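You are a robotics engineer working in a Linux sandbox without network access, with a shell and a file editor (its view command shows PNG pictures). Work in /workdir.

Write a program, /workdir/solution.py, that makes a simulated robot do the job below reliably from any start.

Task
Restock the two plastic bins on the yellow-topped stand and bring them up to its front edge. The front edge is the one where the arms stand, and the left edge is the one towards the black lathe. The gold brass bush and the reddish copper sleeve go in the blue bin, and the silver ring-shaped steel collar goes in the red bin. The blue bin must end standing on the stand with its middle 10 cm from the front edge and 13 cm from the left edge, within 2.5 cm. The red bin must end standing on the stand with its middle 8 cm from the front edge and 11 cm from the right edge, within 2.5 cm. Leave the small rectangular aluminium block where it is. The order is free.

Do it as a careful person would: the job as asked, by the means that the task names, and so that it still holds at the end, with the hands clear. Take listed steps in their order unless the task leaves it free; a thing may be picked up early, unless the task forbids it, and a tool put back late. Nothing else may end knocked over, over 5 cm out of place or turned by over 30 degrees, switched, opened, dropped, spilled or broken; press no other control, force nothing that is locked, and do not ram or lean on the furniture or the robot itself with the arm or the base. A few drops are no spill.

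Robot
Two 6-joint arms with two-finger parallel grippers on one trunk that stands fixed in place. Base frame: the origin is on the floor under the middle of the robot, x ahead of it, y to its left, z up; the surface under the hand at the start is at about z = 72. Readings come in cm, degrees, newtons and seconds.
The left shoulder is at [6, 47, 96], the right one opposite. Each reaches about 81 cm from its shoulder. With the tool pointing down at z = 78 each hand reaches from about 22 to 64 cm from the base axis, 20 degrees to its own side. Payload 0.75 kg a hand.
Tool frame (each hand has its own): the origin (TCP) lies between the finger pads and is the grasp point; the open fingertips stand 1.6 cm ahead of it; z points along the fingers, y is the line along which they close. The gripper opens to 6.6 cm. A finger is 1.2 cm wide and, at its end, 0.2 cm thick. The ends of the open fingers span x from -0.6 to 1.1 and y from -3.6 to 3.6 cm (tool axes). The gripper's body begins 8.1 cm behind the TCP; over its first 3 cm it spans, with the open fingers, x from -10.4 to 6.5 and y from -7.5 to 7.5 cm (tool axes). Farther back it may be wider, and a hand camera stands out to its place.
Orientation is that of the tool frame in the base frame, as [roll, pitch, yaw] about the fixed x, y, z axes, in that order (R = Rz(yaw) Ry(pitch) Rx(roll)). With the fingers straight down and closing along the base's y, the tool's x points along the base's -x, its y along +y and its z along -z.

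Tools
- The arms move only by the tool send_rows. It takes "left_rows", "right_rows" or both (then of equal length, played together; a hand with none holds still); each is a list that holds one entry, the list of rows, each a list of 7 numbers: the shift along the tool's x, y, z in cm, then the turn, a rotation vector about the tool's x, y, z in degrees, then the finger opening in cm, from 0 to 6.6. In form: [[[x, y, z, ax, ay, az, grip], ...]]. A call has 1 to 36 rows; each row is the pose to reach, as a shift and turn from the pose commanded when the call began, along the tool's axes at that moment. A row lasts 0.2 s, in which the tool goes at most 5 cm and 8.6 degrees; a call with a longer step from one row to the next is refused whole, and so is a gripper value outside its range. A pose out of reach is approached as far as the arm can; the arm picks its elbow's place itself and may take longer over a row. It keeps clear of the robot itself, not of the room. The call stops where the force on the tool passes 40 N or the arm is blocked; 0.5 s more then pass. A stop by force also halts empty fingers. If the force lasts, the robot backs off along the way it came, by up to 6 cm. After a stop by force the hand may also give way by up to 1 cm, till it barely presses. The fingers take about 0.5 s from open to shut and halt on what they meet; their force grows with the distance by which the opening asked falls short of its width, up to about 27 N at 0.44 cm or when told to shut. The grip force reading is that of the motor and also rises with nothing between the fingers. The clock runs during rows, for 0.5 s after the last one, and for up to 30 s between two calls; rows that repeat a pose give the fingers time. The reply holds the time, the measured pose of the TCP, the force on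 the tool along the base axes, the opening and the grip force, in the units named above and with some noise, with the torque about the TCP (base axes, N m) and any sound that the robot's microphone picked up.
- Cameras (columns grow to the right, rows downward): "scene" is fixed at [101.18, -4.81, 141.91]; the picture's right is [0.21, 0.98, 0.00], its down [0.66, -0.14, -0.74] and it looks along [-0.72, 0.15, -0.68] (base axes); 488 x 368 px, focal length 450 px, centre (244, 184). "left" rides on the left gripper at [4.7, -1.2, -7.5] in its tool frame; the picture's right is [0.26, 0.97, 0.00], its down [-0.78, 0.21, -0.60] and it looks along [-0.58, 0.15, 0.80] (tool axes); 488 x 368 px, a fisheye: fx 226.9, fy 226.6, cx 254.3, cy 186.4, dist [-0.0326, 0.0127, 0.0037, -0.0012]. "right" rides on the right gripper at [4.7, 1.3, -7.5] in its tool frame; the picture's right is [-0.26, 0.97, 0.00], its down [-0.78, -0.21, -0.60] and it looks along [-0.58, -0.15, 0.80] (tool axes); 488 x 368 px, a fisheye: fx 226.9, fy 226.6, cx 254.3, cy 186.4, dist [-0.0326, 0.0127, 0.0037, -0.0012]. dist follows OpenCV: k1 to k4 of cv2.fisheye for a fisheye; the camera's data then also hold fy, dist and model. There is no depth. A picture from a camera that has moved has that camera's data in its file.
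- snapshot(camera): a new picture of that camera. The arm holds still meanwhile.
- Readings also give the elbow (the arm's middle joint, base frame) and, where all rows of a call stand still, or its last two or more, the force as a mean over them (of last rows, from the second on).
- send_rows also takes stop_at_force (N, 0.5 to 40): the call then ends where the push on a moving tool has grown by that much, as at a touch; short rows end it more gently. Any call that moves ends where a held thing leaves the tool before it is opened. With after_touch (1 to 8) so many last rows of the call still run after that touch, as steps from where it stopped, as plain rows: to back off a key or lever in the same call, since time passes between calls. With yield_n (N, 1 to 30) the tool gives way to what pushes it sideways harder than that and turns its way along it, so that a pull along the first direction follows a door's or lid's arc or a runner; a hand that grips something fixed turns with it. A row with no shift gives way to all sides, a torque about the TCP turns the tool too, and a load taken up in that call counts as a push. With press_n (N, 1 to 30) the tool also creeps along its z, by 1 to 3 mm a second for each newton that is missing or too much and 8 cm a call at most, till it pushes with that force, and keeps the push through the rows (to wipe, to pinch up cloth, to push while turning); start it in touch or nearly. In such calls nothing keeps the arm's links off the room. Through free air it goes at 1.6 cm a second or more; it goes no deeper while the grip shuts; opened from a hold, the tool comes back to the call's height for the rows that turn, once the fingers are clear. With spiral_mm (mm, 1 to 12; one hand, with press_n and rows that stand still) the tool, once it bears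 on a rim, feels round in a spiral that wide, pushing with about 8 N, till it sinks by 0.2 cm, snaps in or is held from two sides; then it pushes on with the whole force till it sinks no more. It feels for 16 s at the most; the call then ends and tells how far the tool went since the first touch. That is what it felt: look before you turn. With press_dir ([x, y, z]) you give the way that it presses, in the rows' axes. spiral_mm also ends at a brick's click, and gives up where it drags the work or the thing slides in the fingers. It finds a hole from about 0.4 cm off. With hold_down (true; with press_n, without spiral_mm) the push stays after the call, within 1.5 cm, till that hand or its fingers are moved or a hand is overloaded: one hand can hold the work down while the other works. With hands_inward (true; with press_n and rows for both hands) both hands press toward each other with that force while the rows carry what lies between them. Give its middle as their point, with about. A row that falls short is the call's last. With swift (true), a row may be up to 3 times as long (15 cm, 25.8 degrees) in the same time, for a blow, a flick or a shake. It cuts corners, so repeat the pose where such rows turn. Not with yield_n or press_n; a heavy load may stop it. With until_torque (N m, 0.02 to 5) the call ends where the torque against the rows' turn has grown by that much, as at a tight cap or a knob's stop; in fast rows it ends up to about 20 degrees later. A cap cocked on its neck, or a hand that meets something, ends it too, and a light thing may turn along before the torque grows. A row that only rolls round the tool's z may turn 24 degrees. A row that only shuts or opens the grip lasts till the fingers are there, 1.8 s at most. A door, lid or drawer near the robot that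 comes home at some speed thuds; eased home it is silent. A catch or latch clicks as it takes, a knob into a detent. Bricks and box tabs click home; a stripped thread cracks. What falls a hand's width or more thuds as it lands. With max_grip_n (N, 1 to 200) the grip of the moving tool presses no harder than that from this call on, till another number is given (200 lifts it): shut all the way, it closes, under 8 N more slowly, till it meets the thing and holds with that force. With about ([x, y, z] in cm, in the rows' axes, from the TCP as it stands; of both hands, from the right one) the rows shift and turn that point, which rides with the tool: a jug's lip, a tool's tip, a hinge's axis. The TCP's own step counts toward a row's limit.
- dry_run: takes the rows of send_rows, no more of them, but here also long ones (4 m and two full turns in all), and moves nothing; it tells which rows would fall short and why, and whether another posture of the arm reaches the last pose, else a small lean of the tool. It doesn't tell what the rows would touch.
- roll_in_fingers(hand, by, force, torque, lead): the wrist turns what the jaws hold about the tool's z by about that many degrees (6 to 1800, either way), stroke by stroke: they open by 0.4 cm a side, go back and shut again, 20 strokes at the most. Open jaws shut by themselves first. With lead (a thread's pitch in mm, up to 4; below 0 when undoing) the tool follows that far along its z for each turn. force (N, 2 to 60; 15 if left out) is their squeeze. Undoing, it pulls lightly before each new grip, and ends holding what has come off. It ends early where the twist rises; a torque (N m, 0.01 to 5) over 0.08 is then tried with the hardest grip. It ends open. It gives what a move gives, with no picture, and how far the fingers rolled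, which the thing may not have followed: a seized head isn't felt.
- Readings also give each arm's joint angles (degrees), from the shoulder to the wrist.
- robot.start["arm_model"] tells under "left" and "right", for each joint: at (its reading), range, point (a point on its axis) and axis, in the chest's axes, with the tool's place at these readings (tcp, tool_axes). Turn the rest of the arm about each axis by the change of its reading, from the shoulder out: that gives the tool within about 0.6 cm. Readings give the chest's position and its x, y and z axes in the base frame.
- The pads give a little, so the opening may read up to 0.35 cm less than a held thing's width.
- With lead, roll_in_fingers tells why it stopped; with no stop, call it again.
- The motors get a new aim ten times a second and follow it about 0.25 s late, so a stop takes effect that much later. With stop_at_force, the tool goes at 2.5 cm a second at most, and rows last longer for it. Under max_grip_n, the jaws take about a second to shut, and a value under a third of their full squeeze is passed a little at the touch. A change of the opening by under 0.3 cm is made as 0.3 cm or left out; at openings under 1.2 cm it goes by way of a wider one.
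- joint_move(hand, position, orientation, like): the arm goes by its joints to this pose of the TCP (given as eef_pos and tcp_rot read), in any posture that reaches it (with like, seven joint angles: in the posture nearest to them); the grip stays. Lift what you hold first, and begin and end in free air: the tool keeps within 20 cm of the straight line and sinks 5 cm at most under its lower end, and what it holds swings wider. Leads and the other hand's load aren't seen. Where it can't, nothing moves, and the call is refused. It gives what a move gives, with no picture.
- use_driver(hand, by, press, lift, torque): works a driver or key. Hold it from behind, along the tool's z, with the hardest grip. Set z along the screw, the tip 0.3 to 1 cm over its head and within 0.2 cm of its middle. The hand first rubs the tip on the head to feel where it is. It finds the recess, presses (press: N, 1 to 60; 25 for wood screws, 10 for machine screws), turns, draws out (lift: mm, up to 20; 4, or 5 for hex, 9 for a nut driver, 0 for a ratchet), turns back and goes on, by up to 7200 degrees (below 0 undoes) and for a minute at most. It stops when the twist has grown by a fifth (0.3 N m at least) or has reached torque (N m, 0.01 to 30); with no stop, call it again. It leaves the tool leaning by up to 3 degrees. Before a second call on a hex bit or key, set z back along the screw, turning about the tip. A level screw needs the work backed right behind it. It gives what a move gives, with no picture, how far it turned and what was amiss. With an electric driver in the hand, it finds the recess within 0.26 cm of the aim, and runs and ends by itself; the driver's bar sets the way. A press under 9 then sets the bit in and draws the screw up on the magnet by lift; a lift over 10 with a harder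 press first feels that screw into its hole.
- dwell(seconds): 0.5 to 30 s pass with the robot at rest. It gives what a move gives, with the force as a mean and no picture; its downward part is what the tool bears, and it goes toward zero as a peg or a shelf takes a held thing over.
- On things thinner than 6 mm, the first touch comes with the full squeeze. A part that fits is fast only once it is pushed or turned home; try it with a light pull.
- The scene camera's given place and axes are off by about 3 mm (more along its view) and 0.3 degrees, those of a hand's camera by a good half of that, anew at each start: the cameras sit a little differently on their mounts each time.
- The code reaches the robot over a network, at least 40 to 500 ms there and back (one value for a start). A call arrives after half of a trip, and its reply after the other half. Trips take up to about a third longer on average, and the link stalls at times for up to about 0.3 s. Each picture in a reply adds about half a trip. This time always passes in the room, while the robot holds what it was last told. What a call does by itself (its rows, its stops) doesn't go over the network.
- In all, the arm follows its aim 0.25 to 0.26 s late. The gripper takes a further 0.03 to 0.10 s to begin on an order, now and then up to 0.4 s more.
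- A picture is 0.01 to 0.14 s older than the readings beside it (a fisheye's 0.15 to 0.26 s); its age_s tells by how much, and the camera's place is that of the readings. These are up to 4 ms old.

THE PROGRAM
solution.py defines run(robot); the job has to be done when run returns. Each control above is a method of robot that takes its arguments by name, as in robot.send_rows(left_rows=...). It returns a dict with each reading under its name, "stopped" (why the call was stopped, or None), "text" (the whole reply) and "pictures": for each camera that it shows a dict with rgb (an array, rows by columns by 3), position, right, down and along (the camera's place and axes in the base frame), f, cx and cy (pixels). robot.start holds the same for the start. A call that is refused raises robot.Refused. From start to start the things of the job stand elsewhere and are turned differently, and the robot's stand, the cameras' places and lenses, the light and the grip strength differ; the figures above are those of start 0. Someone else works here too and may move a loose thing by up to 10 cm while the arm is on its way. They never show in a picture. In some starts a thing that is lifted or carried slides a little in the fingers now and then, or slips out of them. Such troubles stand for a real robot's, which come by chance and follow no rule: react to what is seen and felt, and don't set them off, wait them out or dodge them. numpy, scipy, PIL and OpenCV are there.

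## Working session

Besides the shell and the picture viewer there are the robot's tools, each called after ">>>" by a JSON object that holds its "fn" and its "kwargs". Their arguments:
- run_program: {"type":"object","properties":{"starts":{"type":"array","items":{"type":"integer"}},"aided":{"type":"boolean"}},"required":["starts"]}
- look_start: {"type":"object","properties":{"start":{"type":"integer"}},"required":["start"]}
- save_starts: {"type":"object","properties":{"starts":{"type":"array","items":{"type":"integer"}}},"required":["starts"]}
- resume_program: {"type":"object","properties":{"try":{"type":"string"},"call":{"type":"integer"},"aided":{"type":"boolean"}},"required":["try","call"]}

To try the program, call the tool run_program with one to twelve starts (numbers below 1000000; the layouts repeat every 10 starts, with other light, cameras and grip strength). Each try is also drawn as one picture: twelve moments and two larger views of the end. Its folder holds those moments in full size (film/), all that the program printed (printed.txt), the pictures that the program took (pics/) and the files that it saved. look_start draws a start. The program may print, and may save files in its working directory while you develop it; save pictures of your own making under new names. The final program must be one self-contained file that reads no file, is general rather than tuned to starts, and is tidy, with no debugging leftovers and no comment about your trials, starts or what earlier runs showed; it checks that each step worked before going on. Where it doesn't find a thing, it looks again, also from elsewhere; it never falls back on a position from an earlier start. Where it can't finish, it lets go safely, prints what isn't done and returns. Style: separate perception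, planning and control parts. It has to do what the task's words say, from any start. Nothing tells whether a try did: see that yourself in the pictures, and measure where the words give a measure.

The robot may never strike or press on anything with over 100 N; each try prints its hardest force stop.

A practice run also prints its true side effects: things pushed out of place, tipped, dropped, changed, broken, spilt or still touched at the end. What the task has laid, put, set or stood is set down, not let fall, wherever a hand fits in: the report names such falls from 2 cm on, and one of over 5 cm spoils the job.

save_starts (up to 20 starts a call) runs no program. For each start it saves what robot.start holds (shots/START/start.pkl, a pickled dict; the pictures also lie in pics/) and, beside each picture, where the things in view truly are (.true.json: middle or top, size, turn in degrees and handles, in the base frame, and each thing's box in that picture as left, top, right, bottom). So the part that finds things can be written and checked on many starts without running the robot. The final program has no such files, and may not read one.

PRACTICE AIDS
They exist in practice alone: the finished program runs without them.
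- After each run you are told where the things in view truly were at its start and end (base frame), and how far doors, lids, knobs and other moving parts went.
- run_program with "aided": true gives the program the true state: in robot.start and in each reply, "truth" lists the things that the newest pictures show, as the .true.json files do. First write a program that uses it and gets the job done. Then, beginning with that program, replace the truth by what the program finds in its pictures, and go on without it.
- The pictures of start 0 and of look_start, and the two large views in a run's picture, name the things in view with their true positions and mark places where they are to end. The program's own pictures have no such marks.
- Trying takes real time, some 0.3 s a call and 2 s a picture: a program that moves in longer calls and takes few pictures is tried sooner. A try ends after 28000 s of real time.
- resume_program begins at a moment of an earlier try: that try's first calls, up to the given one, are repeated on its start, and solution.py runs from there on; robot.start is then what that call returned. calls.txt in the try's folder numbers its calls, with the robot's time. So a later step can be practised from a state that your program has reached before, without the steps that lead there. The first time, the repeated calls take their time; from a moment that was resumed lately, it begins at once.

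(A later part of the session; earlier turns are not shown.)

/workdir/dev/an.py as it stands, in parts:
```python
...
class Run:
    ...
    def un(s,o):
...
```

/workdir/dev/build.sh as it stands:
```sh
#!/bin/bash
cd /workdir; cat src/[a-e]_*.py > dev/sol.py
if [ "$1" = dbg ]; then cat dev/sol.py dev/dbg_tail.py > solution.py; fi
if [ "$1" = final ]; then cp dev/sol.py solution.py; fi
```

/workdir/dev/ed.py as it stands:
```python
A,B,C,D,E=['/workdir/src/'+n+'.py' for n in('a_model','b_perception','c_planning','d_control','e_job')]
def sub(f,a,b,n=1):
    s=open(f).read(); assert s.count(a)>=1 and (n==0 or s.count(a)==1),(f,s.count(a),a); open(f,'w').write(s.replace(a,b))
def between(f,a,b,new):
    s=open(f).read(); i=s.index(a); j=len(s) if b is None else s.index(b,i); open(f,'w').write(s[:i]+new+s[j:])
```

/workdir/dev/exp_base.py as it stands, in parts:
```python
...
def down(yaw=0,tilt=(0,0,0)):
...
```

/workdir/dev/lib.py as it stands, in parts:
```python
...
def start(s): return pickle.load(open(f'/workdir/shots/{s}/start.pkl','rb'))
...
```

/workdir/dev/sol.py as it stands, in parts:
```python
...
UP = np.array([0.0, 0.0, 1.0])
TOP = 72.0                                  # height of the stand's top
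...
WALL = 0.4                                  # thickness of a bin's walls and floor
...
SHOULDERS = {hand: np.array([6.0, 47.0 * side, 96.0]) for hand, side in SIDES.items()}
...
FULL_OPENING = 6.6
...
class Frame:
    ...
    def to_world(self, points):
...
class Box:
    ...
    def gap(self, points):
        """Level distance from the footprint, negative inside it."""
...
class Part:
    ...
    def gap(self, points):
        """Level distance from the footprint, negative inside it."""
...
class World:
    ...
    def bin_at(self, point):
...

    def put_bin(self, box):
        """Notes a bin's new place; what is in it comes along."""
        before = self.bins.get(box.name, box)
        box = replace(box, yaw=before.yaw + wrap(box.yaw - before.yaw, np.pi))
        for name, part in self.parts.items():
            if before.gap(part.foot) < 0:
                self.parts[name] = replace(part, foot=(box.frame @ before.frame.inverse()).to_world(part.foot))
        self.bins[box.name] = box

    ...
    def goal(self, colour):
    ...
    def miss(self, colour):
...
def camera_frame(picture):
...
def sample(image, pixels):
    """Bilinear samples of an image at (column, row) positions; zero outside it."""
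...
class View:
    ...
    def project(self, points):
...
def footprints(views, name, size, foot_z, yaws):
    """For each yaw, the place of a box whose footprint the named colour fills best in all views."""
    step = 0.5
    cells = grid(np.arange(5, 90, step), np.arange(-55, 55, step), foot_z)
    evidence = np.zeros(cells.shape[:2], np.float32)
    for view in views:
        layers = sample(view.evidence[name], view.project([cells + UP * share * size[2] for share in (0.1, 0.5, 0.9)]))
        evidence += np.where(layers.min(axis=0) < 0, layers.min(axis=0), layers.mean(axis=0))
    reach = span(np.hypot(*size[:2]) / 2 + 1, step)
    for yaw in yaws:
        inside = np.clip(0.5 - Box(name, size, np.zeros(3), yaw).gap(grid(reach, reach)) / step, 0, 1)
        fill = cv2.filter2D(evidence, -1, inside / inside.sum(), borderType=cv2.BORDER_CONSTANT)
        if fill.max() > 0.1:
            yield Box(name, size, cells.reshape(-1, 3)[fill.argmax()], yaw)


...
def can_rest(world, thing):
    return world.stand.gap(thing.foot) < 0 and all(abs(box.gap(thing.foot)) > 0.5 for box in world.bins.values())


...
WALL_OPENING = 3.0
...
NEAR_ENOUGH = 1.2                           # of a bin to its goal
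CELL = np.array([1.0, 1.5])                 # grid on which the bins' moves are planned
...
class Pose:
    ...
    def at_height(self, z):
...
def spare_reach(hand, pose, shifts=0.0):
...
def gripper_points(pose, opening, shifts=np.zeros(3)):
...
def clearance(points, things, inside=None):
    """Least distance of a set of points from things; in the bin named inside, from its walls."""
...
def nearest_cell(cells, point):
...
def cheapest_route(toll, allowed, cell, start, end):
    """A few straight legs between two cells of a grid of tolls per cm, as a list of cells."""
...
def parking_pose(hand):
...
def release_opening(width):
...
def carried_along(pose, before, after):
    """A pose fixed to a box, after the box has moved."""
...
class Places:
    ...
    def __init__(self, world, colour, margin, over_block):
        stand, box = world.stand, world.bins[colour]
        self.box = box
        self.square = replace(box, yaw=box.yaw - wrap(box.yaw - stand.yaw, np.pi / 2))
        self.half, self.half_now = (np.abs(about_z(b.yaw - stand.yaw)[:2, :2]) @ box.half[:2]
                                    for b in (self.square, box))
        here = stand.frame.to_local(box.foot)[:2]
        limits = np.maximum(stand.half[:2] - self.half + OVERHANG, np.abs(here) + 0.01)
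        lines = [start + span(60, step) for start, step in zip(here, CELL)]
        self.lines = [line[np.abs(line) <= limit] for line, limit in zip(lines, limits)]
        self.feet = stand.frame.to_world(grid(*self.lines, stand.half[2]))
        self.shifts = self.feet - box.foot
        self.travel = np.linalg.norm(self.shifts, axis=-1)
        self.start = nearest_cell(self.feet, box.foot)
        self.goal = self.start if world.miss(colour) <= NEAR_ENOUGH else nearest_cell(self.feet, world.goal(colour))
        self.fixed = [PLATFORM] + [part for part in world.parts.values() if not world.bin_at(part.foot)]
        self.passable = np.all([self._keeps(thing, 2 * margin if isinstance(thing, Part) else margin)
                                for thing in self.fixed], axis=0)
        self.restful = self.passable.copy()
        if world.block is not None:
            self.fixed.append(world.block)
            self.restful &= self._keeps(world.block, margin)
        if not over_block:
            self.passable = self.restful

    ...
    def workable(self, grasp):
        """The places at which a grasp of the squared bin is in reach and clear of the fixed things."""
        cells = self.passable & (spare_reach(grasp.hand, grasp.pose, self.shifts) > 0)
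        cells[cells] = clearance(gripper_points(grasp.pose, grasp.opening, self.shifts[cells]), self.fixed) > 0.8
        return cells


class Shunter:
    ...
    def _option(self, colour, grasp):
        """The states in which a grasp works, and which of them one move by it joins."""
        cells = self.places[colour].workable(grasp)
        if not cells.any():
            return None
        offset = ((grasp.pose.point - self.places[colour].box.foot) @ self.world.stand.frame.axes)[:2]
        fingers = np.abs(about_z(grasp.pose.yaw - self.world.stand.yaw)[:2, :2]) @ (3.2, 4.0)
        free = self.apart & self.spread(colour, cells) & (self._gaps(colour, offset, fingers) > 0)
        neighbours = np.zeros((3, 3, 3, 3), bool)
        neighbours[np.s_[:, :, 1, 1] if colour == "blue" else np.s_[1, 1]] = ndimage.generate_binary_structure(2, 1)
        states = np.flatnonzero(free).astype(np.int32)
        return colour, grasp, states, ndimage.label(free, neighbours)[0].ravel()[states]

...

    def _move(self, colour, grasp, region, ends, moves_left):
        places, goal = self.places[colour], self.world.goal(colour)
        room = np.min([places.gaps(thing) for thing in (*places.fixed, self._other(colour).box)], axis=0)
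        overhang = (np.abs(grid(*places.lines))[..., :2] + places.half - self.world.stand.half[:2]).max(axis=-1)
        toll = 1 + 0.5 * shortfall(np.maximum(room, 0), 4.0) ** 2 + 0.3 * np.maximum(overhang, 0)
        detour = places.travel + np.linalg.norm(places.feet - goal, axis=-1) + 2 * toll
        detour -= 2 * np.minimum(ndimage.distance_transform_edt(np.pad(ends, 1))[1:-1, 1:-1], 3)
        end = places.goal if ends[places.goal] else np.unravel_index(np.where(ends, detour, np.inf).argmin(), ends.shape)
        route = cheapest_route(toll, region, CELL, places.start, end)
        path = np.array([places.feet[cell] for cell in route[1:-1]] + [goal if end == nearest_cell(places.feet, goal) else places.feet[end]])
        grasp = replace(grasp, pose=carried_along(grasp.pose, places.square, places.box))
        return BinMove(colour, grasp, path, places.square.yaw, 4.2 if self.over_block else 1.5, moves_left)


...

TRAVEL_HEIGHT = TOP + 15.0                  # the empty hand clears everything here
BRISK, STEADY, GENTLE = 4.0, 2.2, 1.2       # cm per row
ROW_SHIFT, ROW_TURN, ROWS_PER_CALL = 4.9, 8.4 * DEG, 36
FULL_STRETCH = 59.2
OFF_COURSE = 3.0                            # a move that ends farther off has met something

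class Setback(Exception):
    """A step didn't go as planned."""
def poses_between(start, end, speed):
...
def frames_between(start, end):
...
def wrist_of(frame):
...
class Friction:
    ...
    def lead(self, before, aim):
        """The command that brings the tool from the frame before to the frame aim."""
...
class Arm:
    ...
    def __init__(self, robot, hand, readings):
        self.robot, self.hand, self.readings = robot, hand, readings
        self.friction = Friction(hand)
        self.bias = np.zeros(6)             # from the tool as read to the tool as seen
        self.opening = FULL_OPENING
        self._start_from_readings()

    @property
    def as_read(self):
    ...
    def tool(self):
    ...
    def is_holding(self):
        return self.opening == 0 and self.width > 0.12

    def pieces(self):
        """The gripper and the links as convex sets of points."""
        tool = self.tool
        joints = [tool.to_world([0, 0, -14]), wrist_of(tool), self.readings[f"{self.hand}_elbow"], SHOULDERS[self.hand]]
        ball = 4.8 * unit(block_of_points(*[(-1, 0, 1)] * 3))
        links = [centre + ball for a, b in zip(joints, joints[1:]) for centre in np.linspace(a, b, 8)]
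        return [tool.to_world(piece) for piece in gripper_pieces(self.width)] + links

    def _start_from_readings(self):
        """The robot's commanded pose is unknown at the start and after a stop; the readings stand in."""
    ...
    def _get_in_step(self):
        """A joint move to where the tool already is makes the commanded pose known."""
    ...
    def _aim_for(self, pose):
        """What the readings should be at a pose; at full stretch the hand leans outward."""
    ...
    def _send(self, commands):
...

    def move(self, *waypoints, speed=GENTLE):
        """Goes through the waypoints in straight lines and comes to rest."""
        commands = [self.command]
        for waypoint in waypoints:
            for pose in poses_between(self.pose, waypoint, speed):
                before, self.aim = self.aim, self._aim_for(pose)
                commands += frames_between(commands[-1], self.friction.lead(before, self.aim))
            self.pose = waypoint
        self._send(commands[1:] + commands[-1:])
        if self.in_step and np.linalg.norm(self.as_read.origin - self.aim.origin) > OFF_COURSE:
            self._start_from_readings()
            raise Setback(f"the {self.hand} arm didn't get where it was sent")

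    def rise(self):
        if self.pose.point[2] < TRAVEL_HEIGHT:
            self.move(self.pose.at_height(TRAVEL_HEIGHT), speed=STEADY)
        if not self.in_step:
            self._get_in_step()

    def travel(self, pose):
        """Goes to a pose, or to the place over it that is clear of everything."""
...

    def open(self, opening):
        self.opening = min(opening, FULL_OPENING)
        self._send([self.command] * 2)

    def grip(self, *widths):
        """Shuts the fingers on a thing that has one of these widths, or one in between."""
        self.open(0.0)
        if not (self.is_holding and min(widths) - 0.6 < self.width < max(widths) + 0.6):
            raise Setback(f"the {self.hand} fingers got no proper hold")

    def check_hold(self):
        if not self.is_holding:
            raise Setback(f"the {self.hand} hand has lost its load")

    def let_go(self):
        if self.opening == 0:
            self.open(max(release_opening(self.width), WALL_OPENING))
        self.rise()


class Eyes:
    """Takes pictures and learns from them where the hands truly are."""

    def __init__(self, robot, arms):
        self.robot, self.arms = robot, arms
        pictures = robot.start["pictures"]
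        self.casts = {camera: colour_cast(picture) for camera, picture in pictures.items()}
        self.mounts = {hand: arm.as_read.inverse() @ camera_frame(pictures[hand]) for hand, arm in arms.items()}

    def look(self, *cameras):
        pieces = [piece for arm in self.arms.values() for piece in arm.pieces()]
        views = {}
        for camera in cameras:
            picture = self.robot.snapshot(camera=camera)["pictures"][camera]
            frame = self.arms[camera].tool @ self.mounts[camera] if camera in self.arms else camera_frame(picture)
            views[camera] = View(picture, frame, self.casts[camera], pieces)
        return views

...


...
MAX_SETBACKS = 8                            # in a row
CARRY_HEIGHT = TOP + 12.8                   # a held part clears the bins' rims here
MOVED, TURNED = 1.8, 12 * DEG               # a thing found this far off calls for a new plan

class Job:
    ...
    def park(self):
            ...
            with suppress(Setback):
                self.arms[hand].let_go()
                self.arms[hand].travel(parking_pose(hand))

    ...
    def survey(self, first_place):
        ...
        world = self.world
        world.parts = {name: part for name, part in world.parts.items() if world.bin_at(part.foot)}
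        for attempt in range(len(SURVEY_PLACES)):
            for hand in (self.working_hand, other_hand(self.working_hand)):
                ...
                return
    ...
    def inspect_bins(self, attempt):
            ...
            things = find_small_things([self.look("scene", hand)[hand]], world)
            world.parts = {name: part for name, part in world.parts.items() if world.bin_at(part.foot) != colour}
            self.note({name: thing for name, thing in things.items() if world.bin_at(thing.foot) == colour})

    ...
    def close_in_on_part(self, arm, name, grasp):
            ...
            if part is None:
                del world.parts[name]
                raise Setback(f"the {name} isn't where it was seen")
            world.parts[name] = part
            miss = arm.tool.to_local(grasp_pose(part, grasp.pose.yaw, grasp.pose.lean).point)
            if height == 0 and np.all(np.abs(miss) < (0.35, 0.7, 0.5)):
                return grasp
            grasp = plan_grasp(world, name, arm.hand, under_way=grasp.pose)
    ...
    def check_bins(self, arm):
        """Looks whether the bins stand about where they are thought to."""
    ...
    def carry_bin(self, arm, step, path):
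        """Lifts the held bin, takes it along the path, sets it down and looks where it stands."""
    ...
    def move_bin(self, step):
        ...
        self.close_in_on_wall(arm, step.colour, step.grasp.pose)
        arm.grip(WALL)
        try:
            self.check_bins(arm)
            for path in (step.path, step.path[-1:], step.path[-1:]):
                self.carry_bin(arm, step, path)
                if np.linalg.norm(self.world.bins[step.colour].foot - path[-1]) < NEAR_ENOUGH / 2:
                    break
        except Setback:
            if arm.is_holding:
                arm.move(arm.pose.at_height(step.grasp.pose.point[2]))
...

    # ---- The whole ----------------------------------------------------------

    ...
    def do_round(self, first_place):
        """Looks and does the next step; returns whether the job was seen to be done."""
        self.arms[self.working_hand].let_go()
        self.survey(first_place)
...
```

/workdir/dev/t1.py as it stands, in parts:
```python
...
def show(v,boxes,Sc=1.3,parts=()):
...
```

```bash
cd /workdir/dev; python - <<'E'
from ed import *
sub(D,"""FULL_STRETCH = 59.2
""","""FULL_STRETCH = 58.8                         # from shoulder to wrist
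""")
sub(D,"""TRAVEL_HEIGHT = TOP + 15.0                  # the empty hand clears everything here
""","""TRAVEL_HEIGHT = TOP + 15.0                  # the empty hand clears everything here
CARRY_HEIGHT = TOP + 12.8                   # a held part clears the bins' rims here
""")
sub(E,"""CARRY_HEIGHT = TOP + 12.8                   # a held part clears the bins' rims here
""","")
sub(D,"""        self.opening = FULL_OPENING
        self._start_from_readings()
""","""        self.opening = FULL_OPENING
        self.taken_at = None                # the pose at which the fingers took what they hold
        self._start_from_readings()
""")
sub(D,"return self.opening == 0 and self.width > 0.12","return self.taken_at is not None and self.width > SHUT")
sub(D,"""OFF_COURSE = 3.0 ""","""SHUT = 0.12                                 # fingers closer than this hold nothing
OFF_COURSE = 3.0 """)
between(D,"""        tool = self.tool
        joints =""","        ball =","""        tool, elbow = self.tool, self.readings[f"{self.hand}_elbow"]
        joints = [tool.to_world([0, 0, -14]), wrist_of(tool), elbow, SHOULDERS[self.hand]]
""")
between(D,"    def move(self, *waypoints","    def rise(self)",'''    def _follow(self, path):
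        commands = [self.command]
        for pose in path:
            before, self.aim = self.aim, self._aim_for(pose)
            commands += frames_between(commands[-1], self.friction.lead(before, self.aim))
        self._send(commands[1:] + commands[-1:])
        self.pose = path[-1]
        if self.in_step and np.linalg.norm(self.as_read.origin - self.aim.origin) > OFF_COURSE:
            self._start_from_readings()
            raise Setback(f"the {self.hand} arm didn't get where it was sent")

    def _stopped_by_friction(self):
        """A stretched arm's friction reads as a large force, also high over everything it could touch."""
        return ("force" in (self.readings.get("stopped") or "") and spare_reach(self.hand, self.pose) < 2.5
                and self.pose.point[2] > CARRY_HEIGHT - 1.5)

    def move(self, *waypoints, speed=GENTLE, retries=2):
        """Goes through the waypoints in straight lines and comes to rest."""
        legs = zip((self.pose, *waypoints), waypoints)
        path = [pose for start, end in legs for pose in poses_between(start, end, speed)]
        try:
            self._follow(path)
        except Setback:
            if not (retries and self._stopped_by_friction()):
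                raise
            self._get_in_step()
            reached = np.argmin([np.linalg.norm(pose.point - self.pose.point) for pose in path])
            self.move(*path[reached:], speed=speed, retries=retries - 1)

''')
between(D,"    def open(self, opening)","class Eyes",'''    def open(self, opening):
        self.opening, self.taken_at = min(opening, FULL_OPENING), None
        self._send([self.command] * 2)

    def grip(self, *widths):
        """Shuts the fingers on a thing that has one of these widths, or one in between."""
        self.open(0.0)
        if not max(min(widths) - 0.6, SHUT) < self.width < max(widths) + 0.6:
            raise Setback(f"the {self.hand} fingers got no proper hold")
        self.taken_at = self.pose

    def check_hold(self):
        if not self.is_holding:
            raise Setback(f"the {self.hand} hand has lost its load")

    def let_go(self):
        if self.opening == 0:
            self.open(max(release_opening(self.width), WALL_OPENING))
        self.rise()

    def unload(self):
        """Empties the hand: a part that it still holds goes back to where it was, a bin straight down."""
        if self.is_holding:
            if self.width > 3 * WALL:
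                self.travel(self.taken_at)
            with suppress(Setback):
                self.move(self.pose.at_height(self.taken_at.point[2]))
        self.let_go()


''')
sub(E,"""                self.arms[hand].let_go()
                self.arms[hand].travel(parking_pose(hand))""","""                self.arms[hand].unload()
                self.arms[hand].travel(parking_pose(hand))""")
sub(E,"""            del world.parts[name]
            if arm.is_holding:
                arm.travel(grasp.pose)
                arm.move(grasp.pose)
            raise
""","""            del world.parts[name]
            raise
""")
between(E,"""        arm.grip(WALL)
""","    # ---- The whole",'''        arm.grip(WALL)
        self.check_bins(arm)
        for path in (step.path, step.path[-1:], step.path[-1:]):
            self.carry_bin(arm, step, path)
            if np.linalg.norm(self.world.bins[step.colour].foot - path[-1]) < NEAR_ENOUGH / 2:
                break
        arm.let_go()

''')
sub(E,"self.arms[self.working_hand].let_go()","self.arms[self.working_hand].unload()")
E
./build.sh dbg; awk 'length>112{print FILENAME": "FNR": "length}' ../src/*.py; python -m pyflakes sol.py 2>&1 | head
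export OMP_NUM_THREADS=1 OPENBLAS_NUM_THREADS=1; python - <<'E'
from an import *
r=Run('007_start15'); e=r.L[395]; V,W=r.un(e[2]); R=r.un(e[3]); 
for n,t in R.items(): print(n,t.foot,W.bin_at(t.foot))
im=show(V[0],[W.stand,*W.bins.values()],1.5,R.values()); cv2.imwrite('/workdir/v/a.png',im[...,::-1])
E
```

```text
../src/b_perception.py: 133: 119
../src/b_perception.py: 384: 113
../src/c_planning.py: 317: 116
../src/c_planning.py: 346: 113
../src/c_planning.py: 393: 116
../src/c_planning.py: 442: 121
../src/c_planning.py: 444: 141
../src/d_control.py: 231: 114
../src/e_job.py: 80: 113
python3.13: No module named pyflakes
brass bush [ 42.22  15.59  72.40] blue
copper sleeve [ 36.29  13.77  72.40] blue
steel collar [ 33.26   1.83  72.00] None
block [ 65.81   1.73  72.00] None
```

View /workdir/v/a.png

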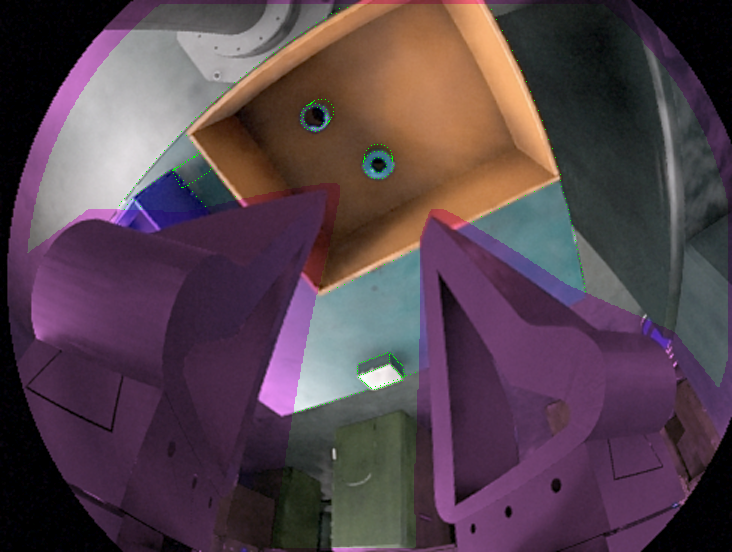

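```bash
cd /workdir/dev; python - <<'E'
from ed import *
sub(B,"""    evidence = np.zeros(cells.shape[:2], np.float32)
    for view in views:
        layers = sample(view.evidence[name], view.project([cells + UP * share * size[2] for share in (0.1, 0.5, 0.9)]))
""","""    levels = [cells + UP * share * size[2] for share in (0.1, 0.5, 0.9)]
    evidence = np.zeros(cells.shape[:2], np.float32)
    for view in views:
        layers = sample(view.evidence[name], view.project(levels))
""")
sub(B,"""    return world.stand.gap(thing.foot) < 0 and all(abs(box.gap(thing.foot)) > 0.5 for box in world.bins.values())
""","""    in_a_wall = any(abs(box.gap(thing.foot)) <= 0.5 for box in world.bins.values())
    return world.stand.gap(thing.foot) < 0 and not in_a_wall
""")
sub(C,"""        self.goal = self.start if world.miss(colour) <= NEAR_ENOUGH else nearest_cell(self.feet, world.goal(colour))
""","""        arrived = world.miss(colour) <= NEAR_ENOUGH
        self.goal = self.start if arrived else nearest_cell(self.feet, world.goal(colour))
""")
sub(C,"""        cells[cells] = clearance(gripper_points(grasp.pose, grasp.opening, self.shifts[cells]), self.fixed) > 0.8
""","""        points = gripper_points(grasp.pose, grasp.opening, self.shifts[cells])
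        cells[cells] = clearance(points, self.fixed) > 0.8
""")
sub(C,"""        neighbours[np.s_[:, :, 1, 1] if colour == "blue" else np.s_[1, 1]] = ndimage.generate_binary_structure(2, 1)
""","""        own_axes = np.s_[:, :, 1, 1] if colour == "blue" else np.s_[1, 1]
        neighbours[own_axes] = ndimage.generate_binary_structure(2, 1)
""")
sub(C,"""    def _move(self, colour, grasp, region, ends, moves_left):
""",'''    def _move(self, colour, grasp, region, ends, moves_left):
        """The move through a region of places to the best of some ends, by a roomy way."""
''')
between(C,"        end = places.goal if ends[places.goal]","        grasp = replace(grasp, pose=carried_along(grasp.pose, places.square","""        handiest = np.unravel_index(np.where(ends, detour, np.inf).argmin(), ends.shape)
        end = places.goal if ends[places.goal] else handiest
        route = cheapest_route(toll, region, CELL, places.start, end)
        last = goal if end == nearest_cell(places.feet, goal) else places.feet[end]
        path = np.array([*(places.feet[cell] for cell in route[1:-1]), last])
""")
sub(D,"""            frame = self.arms[camera].tool @ self.mounts[camera] if camera in self.arms else camera_frame(picture)
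""","""            arm = self.arms.get(camera)
            frame = arm.tool @ self.mounts[camera] if arm else camera_frame(picture)
""")
sub(A,"""    def put_bin(self, box):""",'''    def forget_parts(self, colour):
        """Forgets the parts in a bin or, with None, those on the bare stand."""
        self.parts = {name: part for name, part in self.parts.items() if self.bin_at(part.foot) != colour}

    def put_bin(self, box):''')
sub(E,"""        world.parts = {name: part for name, part in world.parts.items() if world.bin_at(part.foot)}
""","""        world.forget_parts(None)
""")
sub(E,"""            world.parts = {name: part for name, part in world.parts.items() if world.bin_at(part.foot) != colour}
""","""            world.forget_parts(colour)
""")
E
./build.sh dbg; awk 'length>110{print FILENAME": "FNR": "$0}' ../src/*.py
python - <<'E'
import ast,re,collections
src=open('/workdir/dev/sol.py').read(); t=ast.parse(src)
uses=collections.Counter(n.id for n in ast.walk(t) if isinstance(n,ast.Name) and isinstance(n.ctx,ast.Load))+collections.Counter(n.attr for n in ast.walk(t) if isinstance(n,ast.Attribute) and isinstance(n.ctx,ast.Load))
defs={n.name for n in ast.walk(t) if isinstance(n,(ast.FunctionDef,ast.ClassDef))}|{n.id for n in ast.walk(t) if isinstance(n,ast.Name) and isinstance(n.ctx,ast.Store)}|{n.attr for n in ast.walk(t) if isinstance(n,ast.Attribute) and isinstance(n.ctx,ast.Store)}|{(a.asname or a.name) for n in ast.walk(t) if isinstance(n,(ast.Import,ast.ImportFrom)) for a in n.names}
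print('unused',[d for d in defs if not uses[d]])
for f in ast.walk(t):
    if isinstance(f,ast.FunctionDef):
        L={n.id for n in ast.walk(f) if isinstance(n,ast.Name) and isinstance(n.ctx,ast.Load)}
        u=[a for a in [a.arg for a in f.args.args]+[n.id for n in ast.walk(f) if isinstance(n,ast.Name) and isinstance(n.ctx,ast.Store)] if a not in L and a not in('self','_')]
        if u: print(f.name,u)
E
python - <<'E'
import sys; sys.path.insert(0,'/workdir/dev')
from t1 import *
for s in range(10):
    d=start(s); print(s,d['left_eef_pos'],d['right_eef_pos'],d['left_tcp_rot'][2],d['right_tcp_rot'][2])
E
```

```text
../src/a_model.py: 241:                 self.parts[name] = replace(part, foot=(box.frame @ before.frame.inverse()).to_world(part.foot))
../src/b_perception.py: 186:     ends = colour_ends(view, box.name, pixels[:, None] + normals[:, None] * np.outer(pitch, across)[..., None])
../src/b_perception.py: 327:     """Shifts a thing, by reach sideways and rise upward at most, to its best match; returns (score, thing)."""
../src/c_planning.py: 216:     """For each heading and lean: the pose in the middle of a part's bin, shifts from there, and their room."""
../src/c_planning.py: 246:     spots = world.stand.frame.to_world(grid(span(half[0] - 4, 1), span(half[1] - 4, 1), half[2])).reshape(-1, 3)
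../src/c_planning.py: 275:     return [Pose(point, start.yaw + share * (end.yaw - start.yaw), start.lean + share * (end.lean - start.lean))
../src/c_planning.py: 364:         self.options = [option for colour, places in self.places.items() for grasp in wall_grasps(places.square)
../src/c_planning.py: 433:             totals = np.where(region & (self.places[colour].travel > 0.1), landed[colour] + grasp.cost, BLOCKED)
../src/c_planning.py: 442:         overhang = (np.abs(grid(*places.lines))[..., :2] + places.half - self.world.stand.half[:2]).max(axis=-1)
../src/d_control.py: 224:         self.mounts = {hand: arm.as_read.inverse() @ camera_frame(pictures[hand]) for hand, arm in arms.items()}
unused ['_', '__matmul__', '__init__']
0 [35.0, 22.87, 101.14] [34.77, -6.35, 102.22] 180.0 -179.8
1 [35.25, 29.63, 104.03] [35.38, -1.32, 98.41] 179.9 180.0
2 [32.18, 14.82, 106.46] [26.88, -10.88, 106.53] 179.9 -179.9
3 [31.22, 16.79, 109.93] [26.86, -11.0, 107.64] 180.0 -180.0
4 [31.08, 17.07, 106.56] [33.02, -12.73, 98.56] 180.0 180.0
5 [26.98, 10.77, 108.31] [33.32, -11.91, 101.97] 179.9 180.0
6 [34.07, 9.74, 98.5] [32.01, -15.16, 103.44] -180.0 -179.9
7 [46.51, 34.93, 101.34] [34.51, -7.89, 101.25] -180.0 180.0
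8 [43.3, 32.8, 102.43] [34.37, -8.29, 98.48] -180.0 -179.9
9 [37.68, 26.33, 107.77] [34.74, -6.65, 98.5] -180.0 -179.9
```

```bash
cd /workdir/dev; cat > faults.py <<'E'

class Faulty:
    def __init__(s, r):
        s.r = r; s.start = r.start; s.Refused = r.Refused; s.snapshot = r.snapshot; s.joint_move = r.joint_move
        s.rng = np.random.default_rng(int(np.asarray(r.start['pictures']['scene']['rgb']).sum())); s.left = 7
    def send_rows(s, **k):
        (key, (rows,)), = k.items()
        if s.left and len(rows) > 3 and s.rng.random() < (0.16 if rows[0][6] == 0 else 0.04):
            s.left -= 1; n = int(s.rng.integers(1, len(rows)))
            d = s.r.send_rows(**{key: [rows[:n]]}); h = key[:-5]
            print('cut', h, n, len(rows), d[h + '_eef_pos'], d[h + '_gripper_width'], d[h + '_joint angles'][3])
            return {**d, 'stopped': d['stopped'] or 'test force'}
        return s.r.send_rows(**k)
_run = run
def run(robot): _run(Faulty(robot))
E
cat sol.py dbg_tail.py faults.py > ../solution.py
```

```text
(no output)
```

>>> {"fn": "run_program", "kwargs": {"starts": [34,35,36,39], "aided": true}}

```text
start 34: the program ran to its end; ended at 360 s after 242 calls; force stops 0; side effects: none; picture: runs/009_start34/film.png
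truly, at the start (base frame, cm): brass bush middle [39.2, 27.2, 73.2], turned -110.0 degrees; tray top [62.2, -9.9, 72.4], turned 0.0 degrees; copper sleeve middle [42.4, 5.5, 73.6], turned -138.0 degrees; steel collar middle [39.7, -8.0, 72.9], turned -133.0 degrees; tray top [62.1, 20.6, 72.4], turned 0.0 degrees; parts bin middle [62.2, -9.9, 76.0], turned 0.0 degrees; yellow stand top top [50.0, 5.0, 72.0], turned -90.0 degrees; parts bin middle [62.1, 20.6, 75.5], turned 0.0 degrees; aluminium block middle [62.3, 6.5, 73.0], turned -90.0 degrees
truly, at the end (base frame, cm): brass bush middle [40.0, 20.2, 73.6], turned -147.0 degrees; tray top [40.1, 17.1, 72.4], turned 0.0 degrees; copper sleeve middle [42.5, 14.8, 74.0], turned -174.0 degrees; steel collar middle [38.3, -7.5, 73.3], turned -73.0 degrees; tray top [37.9, -8.6, 72.4], turned 0.0 degrees; parts bin middle [40.1, 17.1, 76.0], turned 0.0 degrees; yellow stand top top [50.0, 5.0, 72.0], turned -90.0 degrees; parts bin middle [37.9, -8.6, 75.5], turned 0.0 degrees
cut right 3 4 [48.11, -11.12, 77.93] 0.35 71.4
Looking again: the right arm was stopped: test force
cut right 2 11 [59.18, -13.22, 83.57] 2.05 51.0
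cut right 2 10 [59.12, -13.19, 82.51] 2.05 51.8
Looking again: the right arm was stopped: test force
cut right 11 12 [42.37, 5.95, 74.22] 2.05 56.2
cut left 3 4 [27.06, 21.34, 78.05] 0.35 125.0
Looking again: the left arm was stopped: test force
Both bins are stocked and stand at the front edge.

start 35: the program ran to its end; ended at 294 s after 204 calls; force stops 0; side effects: none; picture: runs/009_start35/film.png
truly, at the start (base frame, cm): brass bush middle [37.8, 5.9, 73.2], turned 27.0 degrees; tray top [57.4, -12.8, 72.4], turned 0.0 degrees; copper sleeve middle [31.9, -4.2, 73.6], turned -80.0 degrees; steel collar middle [39.2, -12.9, 72.9], turned 148.0 degrees; tray top [62.4, 20.3, 72.4], turned 0.0 degrees; parts bin middle [57.4, -12.8, 76.0], turned 0.0 degrees; yellow stand top top [50.0, 5.0, 72.0], turned -90.0 degrees; parts bin middle [62.4, 20.3, 75.5], turned 0.0 degrees; aluminium block middle [66.0, 1.9, 73.0], turned -90.0 degrees
truly, at the end (base frame, cm): brass bush middle [42.9, 15.8, 73.6], turned -11.0 degrees; tray top [39.9, 17.0, 72.4], turned 0.0 degrees; copper sleeve middle [36.6, 13.9, 74.0], turned -139.0 degrees; steel collar middle [38.2, -7.7, 73.3], turned -154.0 degrees; parts bin middle [39.9, 17.0, 76.0], turned 0.0 degrees; yellow stand top top [50.0, 5.0, 72.0], turned -90.0 degrees; parts bin middle [38.3, -9.0, 75.5], turned 1.0 degrees
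cut left 3 10 [31.39, 32.51, 109.84] 6.6 96.1
Looking again: the left arm was stopped: test force
cut right 8 10 [37.66, -19.73, 109.18] 6.6 68.1
Looking again: the right arm was stopped: test force
cut right 1 5 [32.13, -4.46, 76.95] 4.81 79.2
Looking again: the right arm was stopped: test force
cut right 10 13 [50.78, -14.31, 84.86] 2.07 54.4
cut right 8 10 [40.31, -18.66, 106.63] 3.22 64.4
Looking again: the right arm was stopped: test force
cut left 6 10 [33.73, 33.41, 109.46] 3.06 95.0
Looking again: the left arm was stopped: test force
cut left 1 10 [43.27, 23.39, 108.75] 3.06 62.0
Looking again: the left arm was stopped: test force
Both bins are stocked and stand at the front edge.

start 36: the program ran to its end; ended at 586 s after 320 calls; force stops 0; side effects: none; picture: runs/009_start36/film.png
truly, at the start (base frame, cm): brass bush middle [36.4, 4.1, 73.2], turned -125.0 degrees; tray top [58.9, -14.5, 72.4], turned 0.0 degrees; copper sleeve middle [43.9, 7.9, 73.6], turned -29.0 degrees; steel collar middle [30.9, -11.8, 72.9], turned 64.0 degrees; tray top [57.9, 12.5, 72.4], turned 0.0 degrees; parts bin middle [58.9, -14.5, 76.0], turned 0.0 degrees; yellow stand top top [45.0, -5.0, 72.0], turned -90.0 degrees; parts bin middle [57.9, 12.5, 75.5], turned 0.0 degrees; aluminium block middle [61.0, -0.6, 73.0], turned -90.0 degrees
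truly, at the end (base frame, cm): brass bush middle [40.9, 6.3, 73.6], turned 12.0 degrees; tray top [34.7, 6.9, 72.4], turned 0.0 degrees; copper sleeve middle [32.6, 9.6, 74.0], turned -18.0 degrees; steel collar middle [34.5, -17.8, 73.3], turned 134.0 degrees; tray top [33.1, -18.9, 72.4], turned 0.0 degrees; parts bin middle [34.7, 6.9, 76.0], turned 0.0 degrees; yellow stand top top [45.0, -5.0, 72.0], turned -90.0 degrees; parts bin middle [33.1, -18.9, 75.5], turned 0.0 degrees
Looking again: the right arm was stopped: stopped in row 6 (right hand): the held thing left the tool; the commanded pose is now the measured one
cut right 2 5 [38.37, 1.75, 75.87] 4.99 43.9
Looking again: the right arm was stopped: test force
cut right 2 11 [61.91, -16.9, 83.43] 2.37 45.2
cut right 6 7 [61.88, -16.85, 86.94] 3.26 41.8
cut left 3 5 [30.73, -11.74, 83.69] 6.21 54.1
cut right 4 20 [41.24, 1.02, 84.91] 2.11 78.1
Looking again: the right arm was stopped: test force
Looking again: the right arm was stopped: stopped in row 5 (right hand): the held thing left the tool; the commanded pose is now the measured one
cut right 3 7 [44.62, 7.8, 77.42] 4.8 54.3
Looking again: the right arm was stopped: test force
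cut right 1 20 [43.9, 6.0, 84.81] 2.08 60.0
Looking again: the right arm was stopped: test force
Both bins are stocked and stand at the front edge.

start 39: the program ran to its end; ended at 383 s after 269 calls; force stops 0; side effects: none; picture: runs/009_start39/film.png
truly, at the start (base frame, cm): brass bush middle [27.8, 27.5, 73.2], turned -135.0 degrees; tray top [47.7, -11.6, 72.4], turned 0.0 degrees; copper sleeve middle [28.8, 11.3, 73.6], turned 177.0 degrees; steel collar middle [23.1, 3.0, 72.9], turned -100.0 degrees; tray top [50.2, 20.9, 72.4], turned 0.0 degrees; parts bin middle [47.7, -11.6, 76.0], turned 0.0 degrees; yellow stand top top [40.0, 5.0, 72.0], turned -90.0 degrees; parts bin middle [50.2, 20.9, 75.5], turned 0.0 degrees; aluminium block middle [56.0, 9.0, 73.0], turned -90.0 degrees
truly, at the end (base frame, cm): brass bush middle [26.8, 19.7, 73.6], turned -91.0 degrees; tray top [29.9, 17.7, 72.4], turned 0.0 degrees; copper sleeve middle [32.1, 19.1, 74.0], turned 114.0 degrees; steel collar middle [27.8, -8.7, 73.3], turned -105.0 degrees; tray top [28.2, -8.9, 72.4], turned 0.0 degrees; parts bin middle [29.9, 17.7, 76.0], turned 0.0 degrees; yellow stand top top [40.0, 5.0, 72.0], turned -90.0 degrees; parts bin middle [28.2, -8.9, 75.5], turned 0.0 degrees
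Looking again: the copper sleeve isn't where it was seen
cut left 1 5 [23.9, 3.48, 85.83] 6.21 75.2
Looking again: the left arm was stopped: test force
cut left 1 9 [29.68, 20.17, 104.43] 6.21 90.2
Looking again: the left arm was stopped: test force
cut right 3 9 [33.87, -32.67, 109.05] 4.81 94.7
Looking again: the right arm was stopped: test force
Looking again: the left arm was stopped: stopped in row 5 (left hand): the held thing left the tool; the commanded pose is now the measured one
cut right 1 7 [38.52, -9.88, 78.2] 0.38 81.4
Looking again: the right arm was stopped: test force
cut left 1 11 [36.83, 0.83, 84.36] 2.32 48.9
cut left 1 4 [30.48, 28.28, 79.0] 0.38 127.6
Looking again: the left arm was stopped: test force
cut left 11 15 [35.48, 24.22, 104.42] 2.96 88.1
Looking again: the left arm was stopped: test force
Both bins are stocked and stand at the front edge.
```

```bash
cd /workdir/dev; export OMP_NUM_THREADS=1 OPENBLAS_NUM_THREADS=1; python an.py '009*3[69]'
python - <<'E'
from an import *
for d in sorted(glob.glob('/workdir/runs/00[79]*')):
    r=Run(d.split('/')[-1]); print(r.d,'plan cpu',[round(e[4],1) for e in r.L if e[:2]==('fn','plan_step')])
E
cat > drops.py <<'E'

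class Faulty:
    def __init__(s, r):
        s.r = r; s.start = r.start; s.Refused = r.Refused; s.snapshot = r.snapshot; s.joint_move = r.joint_move
        s.rng = np.random.default_rng(int(np.asarray(r.start['pictures']['scene']['rgb']).sum())); s.left = 3; s.w = {}
    def send_rows(s, **k):
        (key, (rows,)), = k.items(); h = key[:-5]; w = s.w.get(h, 0)
        if s.left and len(rows) > 3 and rows[0][6] == 0 and w > 0.2 and s.rng.random() < (0.3 if w > 1 else 0.1):
            s.left -= 1; n = int(s.rng.integers(1, len(rows)))
            d = s.r.send_rows(**{key: [rows[:n] + [rows[n][:6] + [w + 1.2]] * 3 + [rows[n]] * 2]})
            print('drop', h, n, len(rows), d[h + '_eef_pos'], w)
            d = {**d, 'stopped': d['stopped'] or 'test drop'}
        else: d = s.r.send_rows(**k)
        s.w[h] = d[h + '_gripper_width']; return d
_run = run
def run(robot): _run(Faulty(robot))
E
cat sol.py dbg_tail.py drops.py > ../solution.py
```

```text
009_start36 S3 S4 | #34 br:R~8 c0.6 a a a STOP c26 !!#63 right arm was stopped: stopped in row 6 (right S3[#81 br0.1L] | #82 br:R~8 c1.0 a#96:0.4L a#102:0.3L STOP c43 !!#104 right arm was stopped: test force S4[#121 br0.2L] | #122 br:R~8 c0.6 a#136:0.3L a#142:0.4L a#148:0.6L STOP c66 !!#161 right arm was stopped: test force STOP c70 !!#168 right arm was stopped: test force S4 | #186 st:L~24 c1.5 STOP c81 !!#193 left arm was stopped: test force a a a S3 | #246 co:R~32 c2.0 a a a STOP c115 !!#277 right arm was stopped: test force S4 | #302 co:R~32 c2.0 a a a STOP c138 !!#331 right arm was stopped: stopped in row 5 (right S4 | #350 co:R~32 c2.0 a a a STOP c157 !!#378 right arm was stopped: test force S3[#395 br0.2L] | #396 co:R~32 c2.0 a a a STOP c177 !!#427 right arm was stopped: test force S3 | #452 co:R~32 c2.0 a a a S4 |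 #508 REDx3:L~0 c10.0 S4 | #567 REDx1:R~0 c10.0 S4 | #626 BLUEx4:R~0 c10.0 S4 | #685 REDx1:R~0 c10.0 S4 I2[#755 br0.1L] I2
009_start39 S3 S4 | #34 co:R~16 c1.2 a aNone !!#55 copper sleeve isn't where it was seen S3 S4 | #84 st:L~-16 c1.3 STOP c37 !!#91 left arm was stopped: test force S4 | #109 st:L~-16 c1.2 STOP c47 !!#114 left arm was stopped: test force STOP c50 !!#120 right arm was stopped: test force S4 | #136 st:L~-16 c1.2 a a a a STOP c70 !!#171 left arm was stopped: stopped in row 5 (left h S3 S4 | #203 st:L~-16 c1.5 a a a S4 | #259 co:R~32 c2.3 a a a S4 | #315 BLUEx1:R~0 c10.0 STOP c144 !!#349 right arm was stopped: test force S4 | #370 BLUEx1:R~0 c10.0 S4 | #429 br:L~0 c0.0 a a a STOP c194 !!#468 left arm was stopped: test force S4 | #489 BLUEx2:L~0 c11.0 STOP c219 !!#525 left arm was stopped: test force STOP c224 !!#534 left arm was stopped: test force S4 | #550 REDx3:L~12 c12.0 S4 I2 I2
007_start10 plan cpu [0.8, 3.1, 0.4, 0.3, 1.1, 1.0, 0.9, 0.0]
007_start13 plan cpu [0.7, 0.6, 0.6, 0.4, 1.1, 1.0, 0.9, 0.0]
007_start15 plan cpu [0.7, 0.6, 0.3, 1.2, 0.9, 0.9, 0.0]
007_start21 plan cpu [0.6, 0.6, 0.4, 0.2, 1.2, 1.1, 0.9, 0.0]
007_start24 plan cpu [0.9, 3.3, 0.6, 2.2, 0.3, 1.1, 1.0, 0.8, 0.0]
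007_start26 plan cpu [0.9, 0.9, 0.5, 0.4, 1.2, 1.0, 1.0, 0.0]
007_start27 plan cpu [0.8, 3.8, 0.5, 0.3, 0.3, 1.1, 1.0, 0.9, 0.9, 0.0]
007_start28 plan cpu [0.7, 0.6, 0.4, 1.2, 1.1, 1.0, 0.0]
009_start34 plan cpu [0.7, 3.1, 0.6, 0.6, 2.1, 0.3, 1.0, 1.0, 0.9, 0.0]
009_start35 plan cpu [0.6, 0.6, 0.6, 0.2, 1.1, 1.0, 0.9, 0.8, 0.9, 0.0]
009_start36 plan cpu [0.8, 0.9, 0.8, 0.5, 0.4, 0.4, 0.4, 0.4, 0.4, 1.3, 1.3, 1.2, 1.0, 0.0]
009_start39 plan cpu [0.8, 0.8, 0.8, 0.8, 0.8, 0.6, 2.4, 2.3, 0.3, 1.2, 1.0, 0.0]
```

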